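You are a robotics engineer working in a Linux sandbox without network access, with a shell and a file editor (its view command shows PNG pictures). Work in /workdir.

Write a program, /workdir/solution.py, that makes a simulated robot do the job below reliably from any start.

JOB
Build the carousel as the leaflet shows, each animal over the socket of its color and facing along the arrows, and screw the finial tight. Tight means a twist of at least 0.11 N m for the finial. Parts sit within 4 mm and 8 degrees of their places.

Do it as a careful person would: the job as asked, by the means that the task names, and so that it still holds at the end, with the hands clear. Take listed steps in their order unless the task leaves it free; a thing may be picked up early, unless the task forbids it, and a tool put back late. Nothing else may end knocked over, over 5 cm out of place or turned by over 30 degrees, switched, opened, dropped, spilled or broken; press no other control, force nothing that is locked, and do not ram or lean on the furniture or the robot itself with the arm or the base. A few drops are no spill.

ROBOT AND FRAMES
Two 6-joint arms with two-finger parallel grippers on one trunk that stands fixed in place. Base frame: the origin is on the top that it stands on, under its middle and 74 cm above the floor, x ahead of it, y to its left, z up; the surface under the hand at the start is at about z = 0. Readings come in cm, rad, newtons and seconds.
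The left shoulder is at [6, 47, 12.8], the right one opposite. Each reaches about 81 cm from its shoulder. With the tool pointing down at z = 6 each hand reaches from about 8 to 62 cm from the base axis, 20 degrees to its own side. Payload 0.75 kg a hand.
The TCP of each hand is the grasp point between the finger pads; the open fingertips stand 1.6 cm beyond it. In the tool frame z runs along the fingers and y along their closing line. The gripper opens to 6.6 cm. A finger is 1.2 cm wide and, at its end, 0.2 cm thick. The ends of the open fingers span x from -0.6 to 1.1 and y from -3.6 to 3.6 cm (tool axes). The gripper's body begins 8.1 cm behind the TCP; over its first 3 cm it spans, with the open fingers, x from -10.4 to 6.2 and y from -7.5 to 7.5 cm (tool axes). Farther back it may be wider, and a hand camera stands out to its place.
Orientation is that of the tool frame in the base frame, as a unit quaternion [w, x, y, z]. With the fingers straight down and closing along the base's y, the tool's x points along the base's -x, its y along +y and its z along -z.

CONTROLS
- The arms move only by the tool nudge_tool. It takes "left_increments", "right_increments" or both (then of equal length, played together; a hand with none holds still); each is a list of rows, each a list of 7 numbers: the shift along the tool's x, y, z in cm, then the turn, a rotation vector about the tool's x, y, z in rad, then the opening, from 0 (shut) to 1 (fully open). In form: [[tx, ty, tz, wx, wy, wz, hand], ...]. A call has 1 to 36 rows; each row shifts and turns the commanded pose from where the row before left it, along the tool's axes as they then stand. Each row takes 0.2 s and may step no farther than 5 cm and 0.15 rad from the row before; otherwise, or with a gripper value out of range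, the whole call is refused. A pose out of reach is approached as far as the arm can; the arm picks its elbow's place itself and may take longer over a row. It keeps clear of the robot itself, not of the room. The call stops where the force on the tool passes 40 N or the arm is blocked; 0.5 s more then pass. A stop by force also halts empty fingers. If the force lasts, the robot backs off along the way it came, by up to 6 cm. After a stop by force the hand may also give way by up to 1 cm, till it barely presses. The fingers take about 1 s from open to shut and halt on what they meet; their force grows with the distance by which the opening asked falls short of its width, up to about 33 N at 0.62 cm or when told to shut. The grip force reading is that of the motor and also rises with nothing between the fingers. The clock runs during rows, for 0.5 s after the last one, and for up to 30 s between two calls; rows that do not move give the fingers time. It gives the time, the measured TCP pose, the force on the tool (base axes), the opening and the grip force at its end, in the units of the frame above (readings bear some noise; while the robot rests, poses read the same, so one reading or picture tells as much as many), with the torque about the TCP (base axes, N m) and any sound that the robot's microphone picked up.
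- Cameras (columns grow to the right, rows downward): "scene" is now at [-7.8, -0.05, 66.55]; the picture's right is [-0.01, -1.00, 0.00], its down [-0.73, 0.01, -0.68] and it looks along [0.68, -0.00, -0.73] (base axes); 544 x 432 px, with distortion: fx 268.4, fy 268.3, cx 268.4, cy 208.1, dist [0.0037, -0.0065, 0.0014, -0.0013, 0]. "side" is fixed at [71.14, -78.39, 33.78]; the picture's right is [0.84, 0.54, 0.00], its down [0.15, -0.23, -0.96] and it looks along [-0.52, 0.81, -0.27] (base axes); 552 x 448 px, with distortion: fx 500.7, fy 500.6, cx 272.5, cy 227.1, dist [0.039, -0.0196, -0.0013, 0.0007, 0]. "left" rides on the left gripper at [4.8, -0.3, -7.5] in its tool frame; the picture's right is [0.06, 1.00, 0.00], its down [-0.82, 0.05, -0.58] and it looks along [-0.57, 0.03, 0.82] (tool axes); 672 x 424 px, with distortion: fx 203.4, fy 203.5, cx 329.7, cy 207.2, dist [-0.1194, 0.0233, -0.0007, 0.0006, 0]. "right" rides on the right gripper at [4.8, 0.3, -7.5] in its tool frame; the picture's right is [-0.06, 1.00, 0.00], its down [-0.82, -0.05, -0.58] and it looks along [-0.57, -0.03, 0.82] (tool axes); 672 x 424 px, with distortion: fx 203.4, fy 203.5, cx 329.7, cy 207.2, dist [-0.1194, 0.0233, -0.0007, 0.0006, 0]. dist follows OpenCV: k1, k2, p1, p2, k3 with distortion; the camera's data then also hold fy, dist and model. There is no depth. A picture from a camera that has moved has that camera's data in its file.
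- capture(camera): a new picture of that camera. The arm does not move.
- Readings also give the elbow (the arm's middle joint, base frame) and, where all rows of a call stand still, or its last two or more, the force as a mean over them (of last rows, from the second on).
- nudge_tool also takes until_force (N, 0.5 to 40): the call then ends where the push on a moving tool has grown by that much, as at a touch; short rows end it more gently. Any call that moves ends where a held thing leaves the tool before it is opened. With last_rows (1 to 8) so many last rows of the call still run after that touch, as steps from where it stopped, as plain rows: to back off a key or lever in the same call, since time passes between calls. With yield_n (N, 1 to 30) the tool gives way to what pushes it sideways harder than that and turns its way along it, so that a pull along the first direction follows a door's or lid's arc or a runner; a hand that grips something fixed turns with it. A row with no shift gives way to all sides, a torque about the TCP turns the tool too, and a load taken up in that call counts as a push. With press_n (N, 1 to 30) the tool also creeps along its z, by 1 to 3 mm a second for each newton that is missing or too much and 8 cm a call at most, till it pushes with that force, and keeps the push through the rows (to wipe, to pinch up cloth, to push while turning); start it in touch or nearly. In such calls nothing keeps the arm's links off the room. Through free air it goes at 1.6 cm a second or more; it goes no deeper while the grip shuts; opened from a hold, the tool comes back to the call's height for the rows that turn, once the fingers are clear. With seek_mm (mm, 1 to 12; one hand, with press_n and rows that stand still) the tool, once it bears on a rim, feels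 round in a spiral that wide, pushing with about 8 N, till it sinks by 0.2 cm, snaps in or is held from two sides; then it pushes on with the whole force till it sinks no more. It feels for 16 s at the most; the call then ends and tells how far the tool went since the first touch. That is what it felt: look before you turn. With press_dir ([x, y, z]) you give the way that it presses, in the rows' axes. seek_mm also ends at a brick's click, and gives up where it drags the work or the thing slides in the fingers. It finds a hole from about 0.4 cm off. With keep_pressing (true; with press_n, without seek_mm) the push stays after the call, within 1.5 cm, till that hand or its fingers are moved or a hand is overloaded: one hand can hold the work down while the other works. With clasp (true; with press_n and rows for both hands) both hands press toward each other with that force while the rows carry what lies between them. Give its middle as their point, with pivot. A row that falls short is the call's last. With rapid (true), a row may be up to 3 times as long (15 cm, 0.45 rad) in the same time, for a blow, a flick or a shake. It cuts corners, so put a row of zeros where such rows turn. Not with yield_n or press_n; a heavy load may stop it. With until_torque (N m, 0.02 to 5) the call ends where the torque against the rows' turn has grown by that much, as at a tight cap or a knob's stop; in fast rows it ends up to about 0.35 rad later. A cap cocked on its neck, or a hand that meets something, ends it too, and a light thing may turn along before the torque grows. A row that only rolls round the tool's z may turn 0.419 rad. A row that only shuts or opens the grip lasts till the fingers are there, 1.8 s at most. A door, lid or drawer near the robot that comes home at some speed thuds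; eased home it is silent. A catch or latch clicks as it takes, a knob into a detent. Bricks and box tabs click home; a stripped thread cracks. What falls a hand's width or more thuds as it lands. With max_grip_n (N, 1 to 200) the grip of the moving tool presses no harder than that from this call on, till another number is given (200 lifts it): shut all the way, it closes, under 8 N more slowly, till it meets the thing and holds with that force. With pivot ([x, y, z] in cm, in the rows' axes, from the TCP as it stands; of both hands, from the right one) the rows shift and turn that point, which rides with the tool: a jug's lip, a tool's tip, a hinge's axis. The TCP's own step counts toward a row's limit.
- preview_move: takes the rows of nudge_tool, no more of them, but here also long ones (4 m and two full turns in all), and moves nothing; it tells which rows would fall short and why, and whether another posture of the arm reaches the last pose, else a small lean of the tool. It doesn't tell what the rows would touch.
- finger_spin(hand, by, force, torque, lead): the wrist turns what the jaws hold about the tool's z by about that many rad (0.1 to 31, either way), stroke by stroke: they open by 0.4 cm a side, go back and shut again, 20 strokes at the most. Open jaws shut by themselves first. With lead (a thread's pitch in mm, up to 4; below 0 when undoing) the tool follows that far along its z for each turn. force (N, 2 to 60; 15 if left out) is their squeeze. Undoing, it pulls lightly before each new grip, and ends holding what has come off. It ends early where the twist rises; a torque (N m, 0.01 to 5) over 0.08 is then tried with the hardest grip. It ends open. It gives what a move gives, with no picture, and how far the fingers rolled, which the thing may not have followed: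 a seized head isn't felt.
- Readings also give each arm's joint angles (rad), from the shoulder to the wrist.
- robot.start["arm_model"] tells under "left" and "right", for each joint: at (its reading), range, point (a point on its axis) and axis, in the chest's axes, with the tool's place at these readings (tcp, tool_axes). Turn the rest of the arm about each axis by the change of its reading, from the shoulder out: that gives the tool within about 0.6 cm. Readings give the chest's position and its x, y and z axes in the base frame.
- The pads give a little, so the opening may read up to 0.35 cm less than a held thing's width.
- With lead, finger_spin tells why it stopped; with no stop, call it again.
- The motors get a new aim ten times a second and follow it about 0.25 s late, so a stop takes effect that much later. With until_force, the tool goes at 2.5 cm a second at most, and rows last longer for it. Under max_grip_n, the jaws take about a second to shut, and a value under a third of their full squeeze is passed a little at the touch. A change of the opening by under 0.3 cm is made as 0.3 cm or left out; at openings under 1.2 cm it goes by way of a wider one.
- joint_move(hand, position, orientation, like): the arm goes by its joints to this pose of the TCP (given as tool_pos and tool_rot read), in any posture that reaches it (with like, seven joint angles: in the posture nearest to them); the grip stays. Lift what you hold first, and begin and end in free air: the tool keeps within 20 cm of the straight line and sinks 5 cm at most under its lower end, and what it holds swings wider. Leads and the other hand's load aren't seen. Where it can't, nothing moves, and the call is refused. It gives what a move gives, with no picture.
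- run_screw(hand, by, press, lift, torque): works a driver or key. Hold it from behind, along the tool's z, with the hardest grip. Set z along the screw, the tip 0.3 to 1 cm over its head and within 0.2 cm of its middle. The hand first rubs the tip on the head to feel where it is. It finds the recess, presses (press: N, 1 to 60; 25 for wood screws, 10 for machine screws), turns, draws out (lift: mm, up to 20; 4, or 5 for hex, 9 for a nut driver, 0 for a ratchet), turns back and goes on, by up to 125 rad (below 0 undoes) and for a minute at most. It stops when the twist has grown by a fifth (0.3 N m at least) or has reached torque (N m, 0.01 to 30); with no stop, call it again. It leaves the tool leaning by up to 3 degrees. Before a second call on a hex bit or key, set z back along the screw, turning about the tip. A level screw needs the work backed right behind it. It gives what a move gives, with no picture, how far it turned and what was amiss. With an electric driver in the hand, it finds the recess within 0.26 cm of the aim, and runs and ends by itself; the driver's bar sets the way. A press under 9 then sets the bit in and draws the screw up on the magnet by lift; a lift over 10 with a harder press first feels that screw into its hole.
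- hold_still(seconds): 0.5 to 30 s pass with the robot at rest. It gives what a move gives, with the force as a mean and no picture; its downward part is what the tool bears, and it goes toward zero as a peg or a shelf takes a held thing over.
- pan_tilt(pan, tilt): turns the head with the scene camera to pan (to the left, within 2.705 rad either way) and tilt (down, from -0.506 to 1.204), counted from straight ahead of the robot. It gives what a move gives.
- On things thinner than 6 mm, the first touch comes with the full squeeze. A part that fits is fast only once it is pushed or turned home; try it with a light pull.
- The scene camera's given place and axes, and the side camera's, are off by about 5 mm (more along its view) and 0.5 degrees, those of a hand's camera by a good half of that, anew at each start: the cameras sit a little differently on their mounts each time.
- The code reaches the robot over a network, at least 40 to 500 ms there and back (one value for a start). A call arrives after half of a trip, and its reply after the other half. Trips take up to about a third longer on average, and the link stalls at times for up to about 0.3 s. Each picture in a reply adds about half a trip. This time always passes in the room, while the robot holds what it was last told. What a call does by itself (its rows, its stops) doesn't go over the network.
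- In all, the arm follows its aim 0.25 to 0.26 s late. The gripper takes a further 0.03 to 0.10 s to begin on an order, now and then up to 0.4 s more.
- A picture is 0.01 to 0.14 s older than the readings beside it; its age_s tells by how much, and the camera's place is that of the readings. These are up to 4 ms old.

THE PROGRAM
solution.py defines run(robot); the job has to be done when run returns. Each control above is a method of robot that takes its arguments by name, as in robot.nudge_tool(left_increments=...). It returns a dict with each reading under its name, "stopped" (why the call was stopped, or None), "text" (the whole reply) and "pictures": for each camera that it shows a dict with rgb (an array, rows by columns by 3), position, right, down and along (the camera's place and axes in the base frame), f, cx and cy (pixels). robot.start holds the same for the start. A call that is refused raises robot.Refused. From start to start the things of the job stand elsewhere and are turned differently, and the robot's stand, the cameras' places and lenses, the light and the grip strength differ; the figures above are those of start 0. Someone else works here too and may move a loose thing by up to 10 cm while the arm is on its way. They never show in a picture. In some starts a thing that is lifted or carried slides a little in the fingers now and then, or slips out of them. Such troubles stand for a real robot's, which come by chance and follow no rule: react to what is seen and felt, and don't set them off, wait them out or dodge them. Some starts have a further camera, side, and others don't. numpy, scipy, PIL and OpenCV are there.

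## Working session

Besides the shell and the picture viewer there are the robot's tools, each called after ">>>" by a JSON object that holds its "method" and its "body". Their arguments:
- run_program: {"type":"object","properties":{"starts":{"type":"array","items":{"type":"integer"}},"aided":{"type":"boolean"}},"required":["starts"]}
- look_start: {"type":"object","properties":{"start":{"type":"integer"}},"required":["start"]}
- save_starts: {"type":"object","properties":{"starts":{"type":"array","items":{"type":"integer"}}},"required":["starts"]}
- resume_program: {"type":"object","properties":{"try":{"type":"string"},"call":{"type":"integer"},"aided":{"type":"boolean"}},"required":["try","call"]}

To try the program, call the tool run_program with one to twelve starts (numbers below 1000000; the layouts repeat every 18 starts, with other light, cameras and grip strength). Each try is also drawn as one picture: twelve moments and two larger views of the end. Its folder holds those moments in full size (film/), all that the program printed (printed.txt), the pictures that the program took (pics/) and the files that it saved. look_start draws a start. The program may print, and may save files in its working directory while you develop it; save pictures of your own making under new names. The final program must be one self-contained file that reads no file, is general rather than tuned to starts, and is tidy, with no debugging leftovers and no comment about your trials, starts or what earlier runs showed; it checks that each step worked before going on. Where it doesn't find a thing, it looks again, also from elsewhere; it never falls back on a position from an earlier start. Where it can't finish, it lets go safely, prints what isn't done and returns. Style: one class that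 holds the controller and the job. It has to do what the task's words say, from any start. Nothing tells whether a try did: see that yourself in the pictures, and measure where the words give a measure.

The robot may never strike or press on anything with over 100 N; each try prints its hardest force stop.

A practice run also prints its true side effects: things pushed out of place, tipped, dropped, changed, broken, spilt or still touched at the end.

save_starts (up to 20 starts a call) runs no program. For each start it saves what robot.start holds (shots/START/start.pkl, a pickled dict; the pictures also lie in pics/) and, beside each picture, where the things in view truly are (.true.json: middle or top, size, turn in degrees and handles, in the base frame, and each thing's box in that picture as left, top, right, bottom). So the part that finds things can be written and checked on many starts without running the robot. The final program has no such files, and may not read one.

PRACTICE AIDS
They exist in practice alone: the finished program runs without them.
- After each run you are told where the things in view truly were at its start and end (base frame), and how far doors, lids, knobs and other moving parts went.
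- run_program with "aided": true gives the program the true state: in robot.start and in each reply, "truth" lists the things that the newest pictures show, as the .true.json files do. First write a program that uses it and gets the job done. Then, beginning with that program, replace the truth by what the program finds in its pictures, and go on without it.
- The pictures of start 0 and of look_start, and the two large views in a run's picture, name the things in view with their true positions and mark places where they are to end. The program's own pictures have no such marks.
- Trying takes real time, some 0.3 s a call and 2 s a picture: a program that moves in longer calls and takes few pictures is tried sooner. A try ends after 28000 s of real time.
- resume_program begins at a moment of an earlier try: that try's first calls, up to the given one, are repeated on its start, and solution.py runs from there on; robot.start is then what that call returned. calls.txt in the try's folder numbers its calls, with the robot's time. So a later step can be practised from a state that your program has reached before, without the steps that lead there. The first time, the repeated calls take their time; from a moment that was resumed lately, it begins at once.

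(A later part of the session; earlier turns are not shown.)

```bash
cd /workdir && cat src/g_work.py
```

```text
    # ---- handling the parts

    def grasp(self, thing, move):
        """Checks from just above that a part is still where it was, and grips it."""
        arm, shape = move.arm, thing.shape
        self.shunned.append(move.pose @ inverse(move.hold))
        self.travel(arm, self.solve(arm, shift(5 * UP) @ self.shunned[-1])[0], opening=min(WIDEST, move.width + 2 * SLACK))
        view = self.mask(self.look(arm), thing)
        pose, share = best_fit(view, shape, shift(2 * PROBES[:7]) @ move.pose, [0.3, 0.3, 0.05, 0.004, 0.004, 0.02], (8, 5, 3, 2, 2))
        if share < 0.35:
            thing.sure = False
            raise Setback(f"the {shape.name} is no longer where it was")
        tool = pose @ inverse(move.hold)
        arm.opening = min(WIDEST, move.width + SLACK)
        self.slide(arm, shift(2 * UP) @ tool, speed=2, tolerance=0.2)
        self.slide(arm, tool, tolerance=0.13)
        self.grip(arm, 0)
        if abs(arm.width - move.width) > 0.65 or arm.width < EMPTY:
            self.grip(arm, max(move.width, arm.width) + SLACK)
            thing.sure = False
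            raise Setback(f"the fingers have missed the {shape.name}")
        miss = untwist(inverse(self.tool(arm)) @ tool)
        arm.load, arm.hold, arm.held = thing, twist(miss * [1, 0, 1, 0, 1, 0]) @ move.hold, move.width
        arm.share, arm.tries = 1.0, 0

    def pick(self, thing, move):
        self.grasp(thing, move)
        self.rise(move.arm, 5)
        self.feel(move.arm)
        self.shunned.pop()

    def feel(self, arm):
        """Measures how the part sits in the hand; returns the view, with the part masked."""
        shape = arm.load.shape
        if arm.width < EMPTY:
            arm.load.pose, arm.load.sure, arm.load = shift([*self.tip(arm)[:2], 3.0]), False, None
            raise Setback(f"the {shape.name} has slipped out of the hand")
        view = self.look(arm)
        pads, large = view.tool @ shift([0.35, 0, 1]), shape.radius > 5
        slips = [twist([x, 0, z, 0, angle, 0]) for x, z, angle in SLIPS if not (angle and shape is WASHER)]
        guesses = pads @ np.array(slips) @ inverse(pads) @ view.tool @ arm.hold
        if shape is PLATFORM:
            guesses = np.array([turn_to_sockets([view], pose) for pose in guesses])
        spread = [0.15, 0.05, 0.1, 0.01 + 0.01 * large, 0.015 if shape is WASHER else 0.04, 0.01 + 0.01 * large]
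        pose, arm.share = best_fit(view, shape, guesses, spread, (14, 8, 5, 3, 2, 2) if large else (8, 5, 3, 2, 2),
                                   pads, enough=min(0.7, 0.85 * arm.share))
        arm.hold = inverse(view.tool) @ pose
        view.free &= ~widen(silhouette(view, shape.pieces, pose), 3)
        return view

    def release(self, arm):
        """Lets go where the hand is, and rises."""
        if arm.load:
            arm.load.pose = self.tool(arm) @ arm.hold
        self.grip(arm, max(arm.held, arm.width) + SLACK)
        arm.load = None
        with suppress(Setback):
            self.rise(arm, 4)

    def put(self, arm, rests=None):
        """Sets the held part down: in a given resting pose, else where it was or wherever there is room."""
        thing, solids, extra = arm.load, self.solids(arm.load, floors=False), [0.0]
        if rests is None:
            rests, extra = self.rests(thing, solids)
            if thing.shape is not POLE and length(thing.pose[:2, 3]) > BASE.radius + 1:
                rests, extra = np.array([*rests, thing.pose]), [*extra, 1.0 + 5 * (lean_of(thing.pose) > 0.1)]
        poses = (rests[:, None] @ twins(thing.shape)).reshape(-1, 4, 4)
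        tools = poses @ inverse(arm.hold)
        joints, costs = self.stretch(arm, tools, 5.0)
        usable = np.isfinite(costs) & (tools[:, 2, 2] < -0.3)
        if not usable.any():
            raise Setback(f"no place to set the {thing.shape.name} down")
        lifts = np.maximum(0, 0.05 - self.clearance(arm, joints, hand_balls(arm.held + SLACK), solids + FLOORS))
        costs += np.repeat(extra, len(twins(thing.shape))) + 4 * tools[:, 2, 1] ** 2 + 20 * lifts
        costs[usable] += np.minimum(self.crowding(arm, joints[usable], np.full(usable.sum(), arm.held), solids), 20)
        best = np.where(usable, costs, np.inf).argmin()
        rest = shift(lifts[best] * UP) @ poses[best]
        self.travel(arm, self.solve(arm, shift(5 * UP) @ rest @ inverse(arm.hold))[0])
        self.feel(arm)
        tool = rest @ inverse(arm.hold)
        with suppress(Setback):
            self.slide(arm, shift(UP) @ tool, tolerance=0.3)
            self.glide(arm, self.line(arm, shift(-0.15 * UP) @ tool), speed=0.5, free=False)
        self.release(arm)
        thing.pose = poses[best]
        self.examine(thing)

    # ---- threading a part

    def lookout(self, arm, entry, mouth):
        """Joint angles near a tool pose from which the mouth shows past the held part and the fingers."""
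        view, solids = arm.view, self.solids(arm.load)
        hand = view.pose @ inverse(arm.mount)
        free = ~widen(silhouette(view, finger_pieces(arm.width), hand) | silhouette(view, arm.load.shape.pieces, hand @ arm.hold), 6)
        spans, angles = np.array(list(product(np.arange(0, 16, 0.5), np.arange(-180, 180, 20) * DEG))).T
        steps = spot_of(turn(Z, heading(entry[:3, 0]) + angles), (1, 0, 0)) * spans[:, None]
        tools = shift(steps + 1.3 * UP) @ entry
        joints, room = self.solve(arm, tools)
        shown = read_mask(free, pixels(view, carry(inverse(tools @ arm.mount), lathe([(0.9, 0)], mouth, 8)))).all(1)
        usable = shown & (room > 0.02) & (np.abs(joints - self.solve(arm, entry)[0]).max(1) < 0.7)
        for k in np.flatnonzero(usable):
            way = self.line(arm, shift(1.3 * UP) @ entry, tools[k], joints[k])
            ray = mouth + np.linspace(0.25, 0.9, 12)[:, None] * (spot_of(tools[k], arm.mount[:3, 3]) - mouth)
            if self.clearance(arm, np.vstack([joints[k], way]), self.bulk(arm), solids).min() > 0.5 and distance(solids, ray).min() > 0.5:
                return joints[k]
        return self.solve(arm, shift(1.3 * UP) @ entry)[0]

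    def sight_mouth(self, view, station):
        """Where the top of the mast, of a pole or of a socket is, as seen in a view, and how well it shows."""
        if station.shape is FINIAL:
            shape, pose = RING, self.seated(RING).pose
        elif station.socket is None:
            shape, pose = MAST, np.eye(4)
        elif station.shape is POLE:
            shape, pose = SOCKETS[station.socket], shift(station.mouth - SOCKET_TOP * UP)
        else:
            shape, pose = POLE, shift(station.mouth - POLE.height * UP)
        if shape is not RING:
            view.free &= silhouette(view, [lathe([(1.7, -0.6), (1.7, 0)], station.mouth)], np.eye(4))
        guesses = shift(1.5 * PROBES[[0, 7, 9, 11, 13, 15, 17]]) @ pose
        found, share = best_fit(view, shape, guesses, [0.3, 0.3, 0.1 if shape is RING else 1e-3, 1e-4, 1e-4, 1e-4], enough=0.85)
        return station.mouth + found[:3, 3] - pose[:3, 3], share

    def tip(self, arm, joints=None):
        """The lower end of the held part's bore."""
        return spot_of(self.tool(arm, joints), arm.hold[:3, 3])

    def slopes(self, arm):
        """How the held part's lower end moves with each joint."""
        return (self.tip(arm, arm.joints + 1e-4 * np.eye(6)) - self.tip(arm)).T / 1e-4

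    def center(self, arm, mouth):
        """Uses the wrist, which moves finest, to bring the part where the shoulder alone will lower it onto the mouth."""
        for _ in range(4):
            slopes = self.slopes(arm)[:, [1, 3, 4]]
            change = np.clip(np.linalg.lstsq(slopes, mouth - self.tip(arm), rcond=1e-3)[0][1:], -0.08, 0.08)
            if length(slopes[:2, 1:] @ change) < 0.05:
                break
            moving = np.r_[0, 0, 0, np.abs(slopes[:2, 1:] * change).max(0) > 0.025, 0]
            goal = arm.joints + moving * np.r_[0, 0, 0, change, 0]
            self.glide(arm, [goal + moving * np.r_[0, 0, 0, 0.012 * np.sign(slopes[2, 1:]), 0], goal], speed=0.3)

    def nod(self, arm, heights, free):
        """Brings the part's lower end to one height after the other, by the shoulder alone."""
        changes = (np.array(heights) - self.tip(arm)[2]) / self.slopes(arm)[2, 1]
        self.glide(arm, arm.joints + np.outer(changes, np.eye(6)[1]), speed=0.3, free=free)

    def enter(self, arm, mouth, probes):
        """Dabs the part at the mouth and around it until it goes in."""
        for probe in probes:
            self.center(arm, mouth + probe)
            self.nod(arm, [mouth[2] - 0.6], free=False)
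            if self.tip(arm)[2] < mouth[2] - 0.3:
                self.nod(arm, [mouth[2] - 1.1], free=False)
                if arm.width < EMPTY:
                    return True
                if self.tip(arm)[2] < mouth[2] - 0.75:
                    self.feel(arm)
                    way, lean = self.tip(arm) - mouth, lean_of(self.tool(arm) @ arm.hold)
                    return way[2] < -0.6 and length(way[:2]) < 0.7 and lean < 12 * DEG
            self.nod(arm, self.tip(arm)[2] + np.array([1.1, 0.6]), free=True)
        return False

    def catch_thread(self, arm, mouth, probes):
        """Sets the finial on the mast and gives it a first turn, until it holds against a light pull."""
        start = self.tool(arm)
        for probe in probes:
            self.center(arm, mouth + probe)
            self.nod(arm, [mouth[2] - 0.5], free=False)
            axis = shift(self.tip(arm))
            turns = turn(Z, np.linspace(0, -FIRST_TURN, 9)[1:])
            self.glide(arm, self.solve(arm, axis @ turns @ inverse(axis) @ shift(-0.2 * UP) @ self.tool(arm))[0], free=False)
            height = self.tip(arm)[2]
            self.nod(arm, [height + 0.9], free=False)
            if self.tip(arm)[2] < height + 0.35:
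                return True
            self.slide(arm, shift(0.5 * UP) @ start)
            self.slide(arm, start, tolerance=0.2)
        return False

    def insert(self, arm, shape, socket):
        """Threads the held part, lowers it and lets go."""
        thing, station = arm.load, self.station(shape, socket)
        entries = shift(station.depth * UP) @ station.seats @ inverse(arm.hold)
        costs, depths = self.lowering_costs(arm, station, entries, np.full(len(entries), arm.held), self.solids(thing, floors=False))
        best = (costs + station.costs).argmin()
        if np.isinf(costs[best]) or arm.tries >= len(PROBE_ROUNDS):
            return self.put(arm)
        probes, arm.tries = PROBE_ROUNDS[arm.tries], arm.tries + 1
        self.travel(arm, self.lookout(arm, entries[best], station.mouth), margin=1.5)
        view = self.feel(arm)
        if socket:
            self.track_platform(view)
            station = self.station(shape, socket)
        if length(untwist(inverse(entries[best]) @ station.seats[best] @ inverse(arm.hold))[3:]) > 10 * DEG:
            return None
        mouth, share = self.sight_mouth(view, station)
        if share < 0.25 and socket and shape is not POLE:
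            self.verify(self.seated(POLE, socket))
            return None
        entry = shift(mouth - station.seats[best, :3, 3]) @ station.seats[best]
        self.slide(arm, shift(1.3 * UP) @ entry @ inverse(arm.hold), tolerance=0.3)
        self.feel(arm)
        self.slide(arm, shift(0.7 * UP) @ entry @ inverse(arm.hold), tolerance=0.2)
        if not (self.catch_thread if shape is FINIAL else self.enter)(arm, mouth, probes):
            raise Setback(f"the {shape.name} does not go in")
        if shape is not FINIAL:
            drift = (station.mouth - mouth) * (socket is not None and shape is not POLE) * depths[best] / (POLE.height - 1.4)
            with suppress(Setback):
                self.glide(arm, self.line(arm, shift(drift - (depths[best] - 0.05) * UP) @ entry @ inverse(arm.hold)), speed=0.8, free=False)
        self.release(arm)
        thing.pose, thing.seated, thing.socket = entry if shape is FINIAL else station.seats[best], True, socket
        return self.verify(thing, self.look(arm))

    # ---- checking and mending

    def verify(self, thing, *views):
        """Checks that a part sits in its place, looking from further sides if need be."""
        shape = thing.shape
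        for view in chain(views, self.views_of(thing, 2)):
            if thing.socket or shape is PLATFORM:
                self.track_platform(view)
            pose, share = fit_pose([self.mask(view, thing)], shape, thing.pose, [0.2, 0.2, 0.3, 0.02, 0.02, 0.15])
            visible, painted = coverage(view, shape, pose)
            if share > 0.45 and visible > 0.2 and painted > 0.45 and sits(shape, pose, thing.pose):
                return
        for other in self.things:
            if other is thing or shape is POLE and other.seated and other.socket == thing.socket:
                other.seated = other.sure = False
        self.examine(thing)
        raise Setback(f"the {shape.name} does not show in its place")

    def adjust(self, thing, station):
        """Accepts a part that is found on its rod; if it is stuck or turned there, sets it right first."""
        shape, seat = thing.shape, station.seats[0]
        if shape is PLATFORM or shape is FINIAL:
            seat = shift([0, 0, thing.pose[2, 3] if shape is FINIAL else seat[2, 3]]) @ turn(Z, heading(thing.pose[:3, 0]))
        amiss = not sits(shape, thing.pose, seat)
        if amiss:
            self.straighten(thing, shift(max(0, misplacement(shape, thing.pose, seat)[1] - 1.5) * UP) @ seat)
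        thing.pose, thing.seated, thing.socket = seat, True, station.socket
        if amiss:
            self.verify(thing)

    def straighten(self, thing, goal):
        """Grips a part and moves it along and about its rod to a pose."""
        shape, holds, solids = thing.shape, holds_of(thing.shape.name), self.solids(thing, floors=False)
        costs, turned = map(np.array, zip(*(self.rest_costs(arm, shape, np.array([thing.pose, goal]), solids) for arm in self.arms)))
        side, hold = np.unravel_index(costs.sum(1).argmin(), costs[:, 0].shape)
        if np.isinf(costs[side, :, hold].sum()):
            raise Setback(f"no way to reach the {shape.name}")
        arm, pose = self.arms[side], thing.pose @ twins(shape)[turned[side, 0, hold]]
        self.grasp(thing, SimpleNamespace(arm=arm, hold=holds.poses[hold], width=holds.widths[hold], pose=pose))
        with suppress(Setback):
            self.feel(arm)
            now, goals = self.tool(arm) @ arm.hold, goal @ twins(shape)
            goal = goals[np.sum(goals[:, :3, :3] * now[:3, :3], (1, 2)).argmax()]
            goal[:2, 3] = now[:2, 3]
            self.glide(arm, self.line(arm, goal @ inverse(arm.hold)), speed=0.5, free=False)
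        self.release(arm)

    # ---- screwing the finial down

    def strokes(self):
        """The arm, and the tool's attitudes along the longest stroke that turns the finial down."""
        options = []
        for arm, tilt in product(self.arms, (15, 22, 30)):
            attitudes = aim(self.bearing(arm, (0, 0)) + np.linspace(55, -55, 12) * DEG, tilt * DEG, 0) @ shift([-0.35, 0, -1])
            usable = np.isfinite(self.stretch(arm, shift((MAST_TOP + 0.4) * UP) @ attitudes, 3.5)[1])
            options.append((usable.sum() - tilt / 3 - arm.parked, arm, attitudes[usable]))
        return max(options, key=lambda option: (len(option[2]) > 3, option[0]))[1:]

    def sight_finial(self, arm):
        """Measures where the finial is; returns the gap between it and the ring."""
        view, finial, ring = self.look(arm), self.seated(FINIAL), self.seated(RING)
        pose, score = best_fit(view, FINIAL, shift(np.outer((0, -0.4, 0.4), UP)) @ finial.pose, [0.3, 0.3, 0.2, 1e-3, 1e-3, 1e-3], enough=0.5)
        if score < 0.35:
            self.rise(arm, 4)
            self.verify(finial)
            raise Setback("the finial does not show well")
        finial.pose = pose
        view.free &= ~widen(silhouette(view, FINIAL.pieces, pose), 3)
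        under = fit_pose([view], RING, shift([*pose[:2, 3], ring.pose[2, 3]]), [0.04, 0.04, 0.3, 1e-3, 1e-3, 1e-3])[0]
        return pose[2, 3] - under[2, 3] - RING.height

    def tighten(self):
        """Turns the finial stroke by stroke, until it is down on the ring and its twist has stopped the hand twice."""
        finial, (arm, attitudes), stops = self.seated(FINIAL), self.strokes(), 0
        opening = FINIAL.grips[0][0] + SLACK
        self.travel(arm, self.solve(arm, shift(finial.pose[:3, 3] + 3.9 * UP) @ attitudes[0])[0], margin=1.0, opening=opening)
        for _ in range(500 // len(attitudes)):
            gap = self.sight_finial(arm)
            if stops >= 2:
                break
            tools = shift(finial.pose[:3, 3] + 1.4 * UP) @ attitudes
            path = self.solve(arm, tools)[0]
            self.slide(arm, tools[0], tolerance=0.12)
            self.grip(arm, 0, max_grip_n=20)
            try:
                self.glide(arm, self.solve(arm, shift(-0.2 * UP) @ tools[1:])[0], speed=1.5, free=False, until_torque=TWIST)
                stops = 0
            except Setback as stop:
                stops += "torque" in str(stop)
            self.grip(arm, opening, max_grip_n=200)
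            self.glide(arm, path[np.abs(path[:, 5] - arm.joints[5]).argmin()::-1], speed=2)
        self.rise(arm, 4)
        if stops < 2 or gap > 0.4:
            raise Setback("the finial is not tight on the ring")
        self.tight = True

    # ---- the job

    def undone(self):
        return [(shape, socket) for shape, socket in STEPS
                if not any(thing.seated and thing.shape is shape and thing.socket == socket for thing in self.things)]

    def advance(self, shape, socket):
        """Takes the part of a step one move nearer to its place."""
        for arm in self.arms:
            if arm.load:
                return self.insert(arm, shape, socket) if arm.load.shape is shape else self.put(arm)
        if shape is CANOPY:
            for thing in self.things:
                if thing.seated and not thing.shape.rounded:
                    self.verify(thing)
        station = self.station(shape, socket)
        thing = self.find(station)
        aside, above, _ = misplacement(shape, thing.pose, station.seats[0])
        if aside < 0.9 and -0.6 < above < station.depth + 0.4 and abs(thing.pose[2, 2]) > (0.99 if shape is FINIAL else 0.9):
            return self.adjust(thing, station)
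        move = self.plan(thing, station)
        self.pick(thing, move)
        return None if move.rest is None else self.put(move.arm, move.rest[None])

    def attempt(self, action, *arguments):
        """Runs an action; after a setback, draws the hands back a little. Tells whether it went through."""
        try:
            action(*arguments)
            return True
        except (Setback, self.robot.Refused) as setback:
            print("Setback:", setback)
        for arm in self.arms:
            if not arm.parked:
                with suppress(Setback, self.robot.Refused):
                    self.rise(arm, 2.5)
        return False

    def build(self):
        """Works through the leaflet's steps, with a limited number of moves for each."""
        moves = Counter()
        if not any(self.attempt(self.prepare) for _ in range(3)):
            return
        while not self.tight and max(moves.values(), default=0) < MOVES:
            if steps := self.undone():
                shape, socket = steps[0]
                moves[shape.name, socket] += 1
                self.attempt(self.advance, shape, socket)
            else:
                moves["tightening"] += MOVES / 4
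                self.attempt(self.tighten)

    def finish(self):
        """Sets down what the hands still hold, clears them away and tells what is not done."""
        for arm in self.arms:
            for action in (self.put, self.put, self.release):
                if arm.load:
                    self.attempt(action, arm)
        for arm in self.arms * 3:
            if not arm.parked:
                self.attempt(self.park, arm)
        for shape, socket in self.undone():
            print(f"Not done: the {shape.name}" + (f" at the {socket} socket" if socket else ""))
        print("The carousel is built, and the finial is tight." if self.tight else "Not done: screwing the finial tight")
```

```bash
cd /workdir && cat src/e_find.py src/f_plan.py src/z_run.py
```

```text
    # ---- finding the parts

    def note(self, shape, pose, sure):
        thing = SimpleNamespace(shape=shape, pose=pose, sure=sure, seated=False, socket=None, area=0.0)
        self.things.append(thing)
        return thing

    def forget(self, thing):
        self.things = [other for other in self.things if other is not thing]

    def head_view(self):
        """A head picture, aligned with the board, with the arms and the leaflet masked."""
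        picture = self.robot.capture(camera="scene")["pictures"]["scene"]
        view = make_view(picture, self.to_world @ picture_pose(picture), self.head_gain)
        hidden = np.uint8(silhouette(view, [LEAFLET], np.eye(4)))
        for arm in self.arms:
            balls, tool = self.bulk(arm), self.tool(arm)
            elbow = spot_of(arm.base @ turn(Z, arm.joints[0]) @ turn(Y, arm.joints[1]), UPPER_ARM)
            links = np.r_[np.linspace(arm.base[:3, 3], elbow, 10), np.linspace(elbow, spot_of(tool, -HAND * UP), 10)]
            points = carry(inverse(view.pose), np.r_[carry(tool, balls[:, :3]), links])
            for point, radius in zip(points, np.r_[balls[:, 3], np.full(20, 4.0)] + 0.7):
                if point[2] > 10:
                    cv2.circle(hidden, np.int32(pixels(view, point)).tolist(), int(view.focal[0] * radius / point[2]), 1, -1)
        view.free = hidden == 0
        start = view.pose
        step, _ = align([(view, BOARD), (view, BASE)], lambda x: [inverse(start @ twist(x))] * 2,
                        [0.5] * 3 + [0.01] * 3, (8, 5, 3, 2))
        view.pose = start @ twist(step)
        return view

    def surveys(self):
        """Looks over the table ever more thoroughly, and pauses after each look."""
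        table = carry(self.to_world, block((3, -54, 0), (63, 54, 0)))
        yield self.survey(self.head_view(), table)
        for arm in self.arms:
            self.park(arm)
        yield self.survey(self.head_view(), table)
        for spot in SEARCH_SPOTS:
            for view in self.views_of(SimpleNamespace(shape=CANOPY, pose=shift(spot)), 1):
                yield self.survey(view, lathe([(16, 0)], spot))

    def survey(self, view, region):
        """Forgets things that a view shows to be gone, and notes the patches in a region that nothing explains."""
        free = view.free & ~silhouette(view, [LEAFLET], np.eye(4))
        view.free = free & ~self.drawn(view, [thing for thing in self.things if thing.seated])
        for thing in self.things:
            if not thing.seated and thing.shape is not POLE:
                shown = read_mask(view.free, project(view, carry(thing.pose, thing.shape.corners))).mean()
                least = 0.7 if thing.shape.radius > 5 else 0.35 if thing.sure else np.inf
                if shown > 0.6 and coverage(view, thing.shape, thing.pose)[1] < least:
                    self.forget(thing)
        view.free = free & silhouette(view, [region], np.eye(4))
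        self.note_patches(view)

    @staticmethod
    def drawn(view, things):
        return silhouette(view, [carry(thing.pose, piece) for thing in things for piece in thing.shape.pieces], np.eye(4))

    def bare_base(self, view):
        """The pixels in which the base shows."""
        covered = self.drawn(view, [thing for thing in self.things if thing.seated and thing.shape is PLATFORM])
        return silhouette(view, BASE.pieces, np.eye(4)) & widen(~covered, 2)

    def track_platform(self, view):
        """Measures how the platform has turned and shifted, and takes what rides on it along."""
        platform, free = self.seated(PLATFORM), view.free
        others = [t for t in self.things if t.sure and t.pose[2, 3] > platform.pose[2, 3] + 0.5 and (t.seated or t.shape.radius > 5)]
        view.free = free & ~widen(self.drawn(view, others) | silhouette(view, MAST.pieces, np.eye(4)), 1)
        guesses = [*platform.pose @ turn(Z, np.array([0, -0.08, 0.08, -0.2, 0.2])), turn_to_sockets([view], platform.pose)]
        found = [fit_pose([view], PLATFORM, pose, [0.2, 0.2, 0.1, 1e-4, 1e-4, 0.1], (6, 4, 3, 2)) for pose in guesses]
        votes = [sum(np.sum(silhouette(view, PLATFORM.coats[paint], pose) & view.free & (paint_map(view, paint) > 0.5))
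                     for paint in SOCKET_PAINTS) * share * (1 + 0.1 * (k == 0)) for k, (pose, share) in enumerate(found)]
        view.free = free
        if max(votes) > 0.8 * (view.focal[0] / length(view.pose[:3, 3] - platform.pose[:3, 3])) ** 2:
            pose = found[np.argmax(votes)][0]
            moved = shift([*pose[:2, 3], platform.pose[2, 3]]) @ turn(Z, heading(pose[:3, 0])) @ inverse(platform.pose)
            for thing in self.things:
                if thing is platform or thing.seated and thing.socket:
                    thing.pose = moved @ thing.pose

    def note_patches(self, view):
        """Notes a guess for each colored patch that no known thing explains."""
        scale = view.focal[0] / view.pose[2, 3]
        for shapes in ([PLATFORM], [CANOPY], *([s for s in SMALL_PARTS if s.patch == paint] for paint in PAINTS)):
            shapes = [shape for shape in shapes if self.wanted(shape)]
            if not shapes:
                continue
            paint, large = shapes[0].patch, shapes[0].radius > 5
            known = self.bare_base(view) & (paint == "purple") | silhouette(view, [
                carry(thing.pose, piece) for thing in self.things for coat, pieces in thing.shape.coats.items()
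                for piece in pieces if paint in (coat, thing.shape.patch) or thing.shape.radius > 5 and not thing.sure], np.eye(4))
            paint = "brass" if shapes[0] is WASHER else paint
            for blob in find_blobs(view, paint, (25 if large else 0.5) * scale ** 2, ~widen(known, int(0.7 * scale)), large * 1.5 * scale):
                rim = ground(view, np.argwhere(blob)[:, ::-1], 2.0)
                area = blob.sum() * (length(rim.mean(0) - view.pose[:3, 3]) / view.focal[0]) ** 2
                narrow, wide = sorted(cv2.minAreaRect(np.float32(rim[:, :2]))[1])
                if narrow > 11 and wide < 26 if large else 1 < area < 45:
                    shape = min(shapes, key=lambda s: abs(np.log(area / s.area)))
                    spot = (rim.min(0) + rim.max(0)) / 2
                    self.note(shape, shift([*spot[:2], self.floor(spot)]), False).area = area

    def wanted(self, shape):
        """Whether a part of this shape is not yet accounted for."""
        return sum(thing.shape is shape and thing.sure for thing in self.things) < shape.count

    @staticmethod
    def floor(spot):
        return BOARD_TOP * bool(np.all(np.abs(spot[:2] - BOARD.middle[:2]) < np.ptp(BOARD.corners[:, :2], axis=0) / 2))

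    def mask(self, view, thing):
        """Masks what stands in front of a thing, and other things of its color."""
        eye, spot = view.pose[:3, 3], spot_of(thing.pose, thing.shape.middle)
        heights, alike, ahead = carry(thing.pose, thing.shape.corners)[:, 2], [], []
        for shape, pose in [(MAST, np.eye(4)), *((t.shape, t.pose) for t in self.things if t is not thing and t.sure)]:
            threaded = shape in (MAST, POLE) and length(pose[:2, 3] - spot[:2]) < 0.8
            level = heights.max() if threaded else heights.min() + 0.15
            for paint, piece in ((paint, carry(pose, piece)) for paint, coat in shape.coats.items() for piece in coat):
                upper = np.maximum(piece, (-np.inf, -np.inf, level))
                if thing.shape.patch in (paint, shape.patch):
                    alike.append(piece)
                elif piece[:, 2].max() > level + 0.1 and (length(upper.mean(0)[:2] - eye[:2]) < length(spot[:2] - eye[:2]) + 0.8
                                                          or length(upper.mean(0) - eye) < length(spot - eye) - 1.5):
                    ahead.append(upper)
        view.free &= ~widen(silhouette(view, alike, np.eye(4)) | self.bare_base(view) & (thing.shape.patch == "purple"), 3)
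        view.free &= ~widen(silhouette(view, ahead, np.eye(4)), 2)
        return view

    def vantage(self, arm, thing, taken):
        """Joint angles for a clear, slanting look at a thing from a side not yet taken, and that side; or None."""
        spot, solids = spot_of(thing.pose, thing.shape.middle), self.solids(thing)
        azimuths, tilts, rolls, spans = np.array(list(product(range(-90, 91, 15), (0, 15, 30, 45), (0, 90, 180, -90), (0, 2.5, 5)))).T
        poses = self.viewpoint(arm, spot, aim(self.bearing(arm, spot) + azimuths * DEG, tilts * DEG, rolls * DEG),
                               (14 + 1.2 * max(thing.shape.radius, thing.shape.height / 2) + spans)[:, None])
        joints, room = self.solve(arm, poses)
        ways = unit((poses @ arm.mount)[:, :3, 3] - spot)
        costs = np.abs(joints - arm.joints) @ [1, 1, 1, 0.3, 0.3, 0.25] + 3 * np.abs(np.arccos(ways[:, 2]) - 33 * DEG) + spans / 8
        for way in taken:
            costs += 8 * np.maximum(0, 45 * DEG - np.arccos(np.clip(ways @ way, -1, 1)))
        costs[(room < 0.05) | (poses[:, 2, 3] < LOOKING_HEIGHT)] = np.inf
        order = np.argsort(costs)[:min(120, np.isfinite(costs).sum())]
        if not len(order):
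            return None
        lines = spot + ways[order, None] * np.arange(2.0, 14)[:, None]
        costs = costs[order] + 2.5 * np.maximum(0, 1.2 - distance(solids, lines).min(1))
        costs[self.clearance(arm, joints[order], hand_balls(WIDEST), self.solids()) < 1.8] = np.inf
        return (joints[order[costs.argmin()]], ways[order[costs.argmin()]]) if np.isfinite(costs.min()) else None

    def views_of(self, thing, count):
        """Yields close views of a thing, each from another side."""
        taken = []
        for arm in sorted(self.arms, key=lambda a: length(thing.pose[:2, 3] - a.base[:2, 3]) + 6 * a.parked):
            while not arm.load and len(taken) < count and (vantage := self.vantage(arm, thing, taken)):
                self.travel(arm, vantage[0], opening=WIDEST)
                taken.append(vantage[1])
                yield self.look(arm)

    def examine(self, thing):
        """Looks at a thing closely to tell what it is and how it lies; forgets it if it is not there."""
        spot, shapes = spot_of(thing.pose, thing.shape.middle), [thing.shape]
        if not thing.sure and thing.shape.radius < 5:
            shapes += [s for s in SMALL_PARTS if s.patch == thing.shape.patch and s is not thing.shape and self.wanted(s)]
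        views, score = [], 0.0
        for view in self.views_of(thing, 4):
            views.append(self.mask(view, thing))
            if len(views) > 1:
                shape, (pose, score) = max(((s, locate(views, s, spot)) for s in shapes), key=lambda option: option[1][1])
                if score > 0.75 or pose is None and len(views) > 2:
                    break
        if score < 0.55:
            self.forget(thing)
            return False
        thing.shape, thing.pose, thing.sure = shape, settle(views, shape, pose), True
        return True

    def find(self, station):
        """A loose part for a station, with its place and that of its neighbors known."""
        shape = station.shape
        for _ in self.surveys():
            guesses = [t for t in self.things if not t.sure and t.shape.patch == shape.patch and (t.shape.radius > 5) == (shape.radius > 5)]
            for guess in sorted(guesses, key=lambda t: t.shape is not shape):
                if self.wanted(shape):
                    self.examine(guess)
            if not self.wanted(shape):
                break
        else:
            self.examine(self.note(shape, station.seats[0], False))
        loose = [thing for thing in self.things if thing.shape is shape and thing.sure and not thing.seated]
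        if not loose:
            raise Setback(f"the {shape.name} is not in view")
        thing = min(loose, key=lambda t: min(length(t.pose[:2, 3] - station.mouth[:2]), 15))
        for other in self.things:
            if not other.sure and length(other.pose[:2, 3] - thing.pose[:2, 3]) < 6 + other.shape.radius + shape.radius:
                self.examine(other)
        return thing

    # ---- planning a part's way to its place

    def station(self, shape, socket):
        """Where a part belongs: its seats with their costs, and the point at which it first meets its rod or socket."""
        below = [thing for thing in self.things if thing.seated and thing.socket == socket]
        if socket is None:
            seat, mouth = shift((BASE_TOP + sum(thing.shape.height for thing in below)) * UP), MAST_TOP * UP
        else:
            foot = self.seated(PLATFORM).pose @ turn(Z, SOCKET_PAINTS.index(socket) * np.pi / 2) @ shift([SOCKET_CIRCLE, 0, 0])
            rise = SOCKET_FLOOR if shape is POLE else SOCKET_TOP + sum(t.shape.height for t in below if t.shape is not POLE)
            seat = foot @ shift(rise * UP) @ turn(Z, np.pi / 2)
            mouth = spot_of(foot, (SOCKET_TOP if shape is POLE else SOCKET_FLOOR + POLE.height) * UP)
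        yaws = np.arange(24 if shape.rounded else 1) * 15 * DEG
        costs = 2 * np.sin(2 * yaws) ** 2 * (shape is PLATFORM)
        return SimpleNamespace(shape=shape, socket=socket, seats=seat @ turn(Z, yaws), costs=costs, mouth=mouth,
                               depth=mouth[2] - seat[2, 3])

    def seated(self, shape, socket=None):
        return next(thing for thing in self.things if thing.seated and thing.shape is shape and thing.socket == socket)

    def stretch(self, arm, tools, rise):
        """Joint angles for tool poses, and what it costs to work there and `rise` higher so near the arm's limits."""
        joints, room = self.solve(arm, tools)
        above, higher = self.solve(arm, shift(rise * UP) @ tools)
        room = np.minimum(room, higher)
        usable = (room > 0.03) & (np.abs(above - joints).max(-1) < 0.3 + 0.07 * rise)
        return joints, np.where(usable, 2 * np.exp(-np.maximum(room, 0) / 0.1), np.inf)

    def crowding(self, arm, joints, widths, solids):
        """What it costs to have the hand at joint angles, opened round a width, so near the floor and the solids."""
        costs = np.zeros(len(joints))
        for width in np.unique(widths):
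            balls = hand_balls(min(width + SLACK, WIDEST))
            needed = np.r_[0.1 + 0.04 * (1.6 - balls[:, 2]), np.ones(6)]
            for bodies, weight, scale in ((FLOORS, 1.0, 0.15), (solids, 3.0, 0.4)):
                chosen = np.flatnonzero((widths == width) & np.isfinite(costs))
                spare = (self.gaps(arm, joints[chosen], balls, bodies, 6.0) - needed).min(1)
                costs[chosen] += np.where(spare < 0, np.inf, weight * np.exp(-np.abs(spare) / scale))
        return costs

    def rest_costs(self, arm, shape, poses, solids, allowed=True):
        """The cost of each hold on a part at each resting pose, and the best twin of that pose."""
        holds, turned = holds_of(shape.name), poses[:, None] @ twins(shape)
        upward = np.einsum("ptj,hkj->pthk", turned[..., 2, :3], holds.poses[:, 1:3, :3])
        costs = np.full(upward.shape[:3], np.inf)
        chosen = np.nonzero((np.abs(upward[..., 0]) < 0.5) & (upward[..., 1] < -0.5) & allowed)
        tools = turned[chosen[:2]] @ inverse(holds.poses)[chosen[2]]
        joints, strain = self.stretch(arm, tools, 5.0)
        for failed in self.shunned:
            strain += 2.0 * (length(tools[:, :3, 3] - failed[:3, 3]) < 2) * (np.sum(tools[:, :3, :3] * failed[:3, :3], (1, 2)) > 2.85)
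        usable = np.isfinite(strain)
        strain[usable] += self.crowding(arm, joints[usable], holds.widths[chosen[2]][usable], solids)
        costs[chosen] = strain + holds.costs[chosen[2]] + 4 * upward[chosen][:, 0] ** 2
        return costs.min(1), costs.argmin(1)

    def lowering_costs(self, arm, station, entries, widths, solids):
        """The cost of threading a part from tool poses at the mouth, and how deep the hand can follow it."""
        least, lowest = min(station.depth, 1.2 + (station.shape is not WASHER) * 0.6), station.depth
        costs = self.stretch(arm, shift(-least * UP) @ entries, least + 3.0)[1]
        best, depths = np.full(len(entries), np.inf), np.zeros(len(entries))
        previous = self.solve(arm, entries)[0]
        if station.shape is FINIAL:
            turned, strain = self.stretch(arm, turn(Z, -FIRST_TURN) @ entries, 2.0)
            costs += strain + np.where(np.abs(turned - previous).max(1) < 1.3, 15 * (1 + entries[:, 2, 2]), np.inf)
        for depth in (-1.5, *np.linspace(least, lowest, int((lowest - least) / 1.6) + 1)):
            chosen = np.flatnonzero(np.isfinite(costs))
            joints, room = self.solve(arm, shift(-depth * UP) @ entries[chosen])
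            near = self.crowding(arm, joints, widths[chosen], solids)
            near[(room < 0.03) | (np.abs(joints - previous[chosen]).max(1) > 0.6)] = np.inf
            previous[chosen] = joints
            costs[chosen] += 0.25 * near
            total = costs[chosen] + near + (lowest - depth) * (0.25 if station.shape.rounded else 2.0)
            better = (total < best[chosen]) & (depth > 0)
            best[chosen[better]], depths[chosen[better]] = total[better], depth
        return best, depths

    def finish_costs(self, arm, station, solids):
        """The cost of each hold for putting a part in its place."""
        holds = holds_of(station.shape.name)
        chosen, costs = np.flatnonzero(np.isfinite(holds.threading)), np.full(len(holds.costs), np.inf)
        entries = shift(station.depth * UP) @ station.seats[:, None] @ inverse(holds.poses[chosen])
        lowering = self.lowering_costs(arm, station, entries.reshape(-1, 4, 4),
                                       np.tile(holds.widths[chosen], len(entries)), solids)[0]
        costs[chosen] = (lowering.reshape(len(entries), -1) + station.costs[:, None]).min(0) + holds.threading[chosen]
        return costs

    def rests(self, thing, solids):
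        """Poses in which a part may be set down on the way, each with a cost."""
        shape, reach = thing.shape, max(thing.shape.radius, thing.shape.height / 2)
        grid = np.array([(x, y, 0.0) for x in np.arange(-25, 14, 1.5) for y in np.arange(-38, 39, 1.5)])
        grid[:, 2] = [self.floor(spot) for spot in grid]
        edge = np.abs(np.max(np.abs(grid[:, :2] - BOARD.middle[:2]) - np.ptp(BOARD.corners[:, :2], axis=0) / 2, 1))
        room = np.minimum(distance(solids, grid + 0.8 * UP, 9.0 + reach), edge + 3.0) - reach
        grid, room = grid[(room > 2.5) & (edge > reach + 0.3)], room[(room > 2.5) & (edge > reach + 0.3)]
        if not len(grid):
            return np.zeros((0, 4, 4)), np.zeros(0)
        anchors = (thing.pose[:2, 3], (-18, 0), (-15, 10), (-15, -10), (0, 22), (0, -22), (8, 14), (8, -14))
        spots = grid[sorted({np.argmax(room - 0.35 * length(grid[:, :2] - anchor)) for anchor in anchors})]
        yaws = turn(Z, np.arange(12) * 30 * DEG)
        stands = [(np.eye(4), 0.0)] if len(twins(shape)) > 1 else [(yaw, 0.0) for yaw in yaws]
        if shape is FINIAL:
            stands += [(yaw @ turn(Y, lean * DEG), lean / 5) for yaw in yaws for lean in (10, 20)]
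        if not shape.rounded:
            stands += [(yaw @ turn(X, lean * DEG), 0.0) for yaw in yaws for lean in (90, -90) if lean_of(thing.pose) > 0.5]
        if shape is POLE:
            stands = [(yaw @ turn(Y, np.pi / 2), 3.0) for yaw in yaws[:6]]
        poses, costs = [], []
        for spot, (attitude, cost) in product(spots, stands):
            middle = spot_of(attitude, shape.middle)
            poses.append(shift(spot - [*middle[:2], carry(attitude, shape.corners)[:, 2].min()]) @ attitude)
            costs.append(cost)
        return np.array(poses), np.array(costs)

    def plan(self, thing, station):
        """The next move of a part: the arm, the hold, the part's pose as it is taken, and a rest (None: its place)."""
        shape, solids = thing.shape, self.solids(thing, floors=False)
        picks, turned = map(np.array, zip(*(self.rest_costs(arm, shape, thing.pose[None], solids) for arm in self.arms)))
        picks, finish = picks[:, 0], np.array([self.finish_costs(arm, station, solids) for arm in self.arms])
        onward, rests, table = np.full(picks.shape, np.inf), [], None
        if (picks + finish).min() > REGRASP:
            rests, extra = self.rests(thing, solids)
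        if len(rests):
            allowed = (holds_of(shape.name).costs < 0.2) | np.isfinite(picks).any(0) | np.isfinite(finish).any(0)
            table = np.array([self.rest_costs(arm, shape, rests, solids, allowed)[0] for arm in self.arms])
            value = REGRASP + extra + (table + finish[:, None]).min((0, 2))
            value = np.minimum(value, REGRASP + extra + (table + (table + value[:, None]).min(1, keepdims=True)).min((0, 2)))
            table = table + value[:, None]
            onward = table.min(1)
        totals = picks + np.minimum(finish, onward)
        side, hold = np.unravel_index(totals.argmin(), totals.shape)
        if np.isinf(totals[side, hold]):
            raise Setback(f"no way to take the {shape.name} to its place")
        return SimpleNamespace(arm=self.arms[side], hold=holds_of(shape.name).poses[hold], width=holds_of(shape.name).widths[hold],
                               pose=thing.pose @ twins(shape)[turned[side, 0, hold]], cost=totals[side, hold],
                               rest=None if finish[side, hold] <= onward[side, hold] else rests[table[side, :, hold].argmin()])




def run(robot):
    builder = CarouselBuilder(robot)
    try:
        builder.build()
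    finally:
        builder.finish()
```

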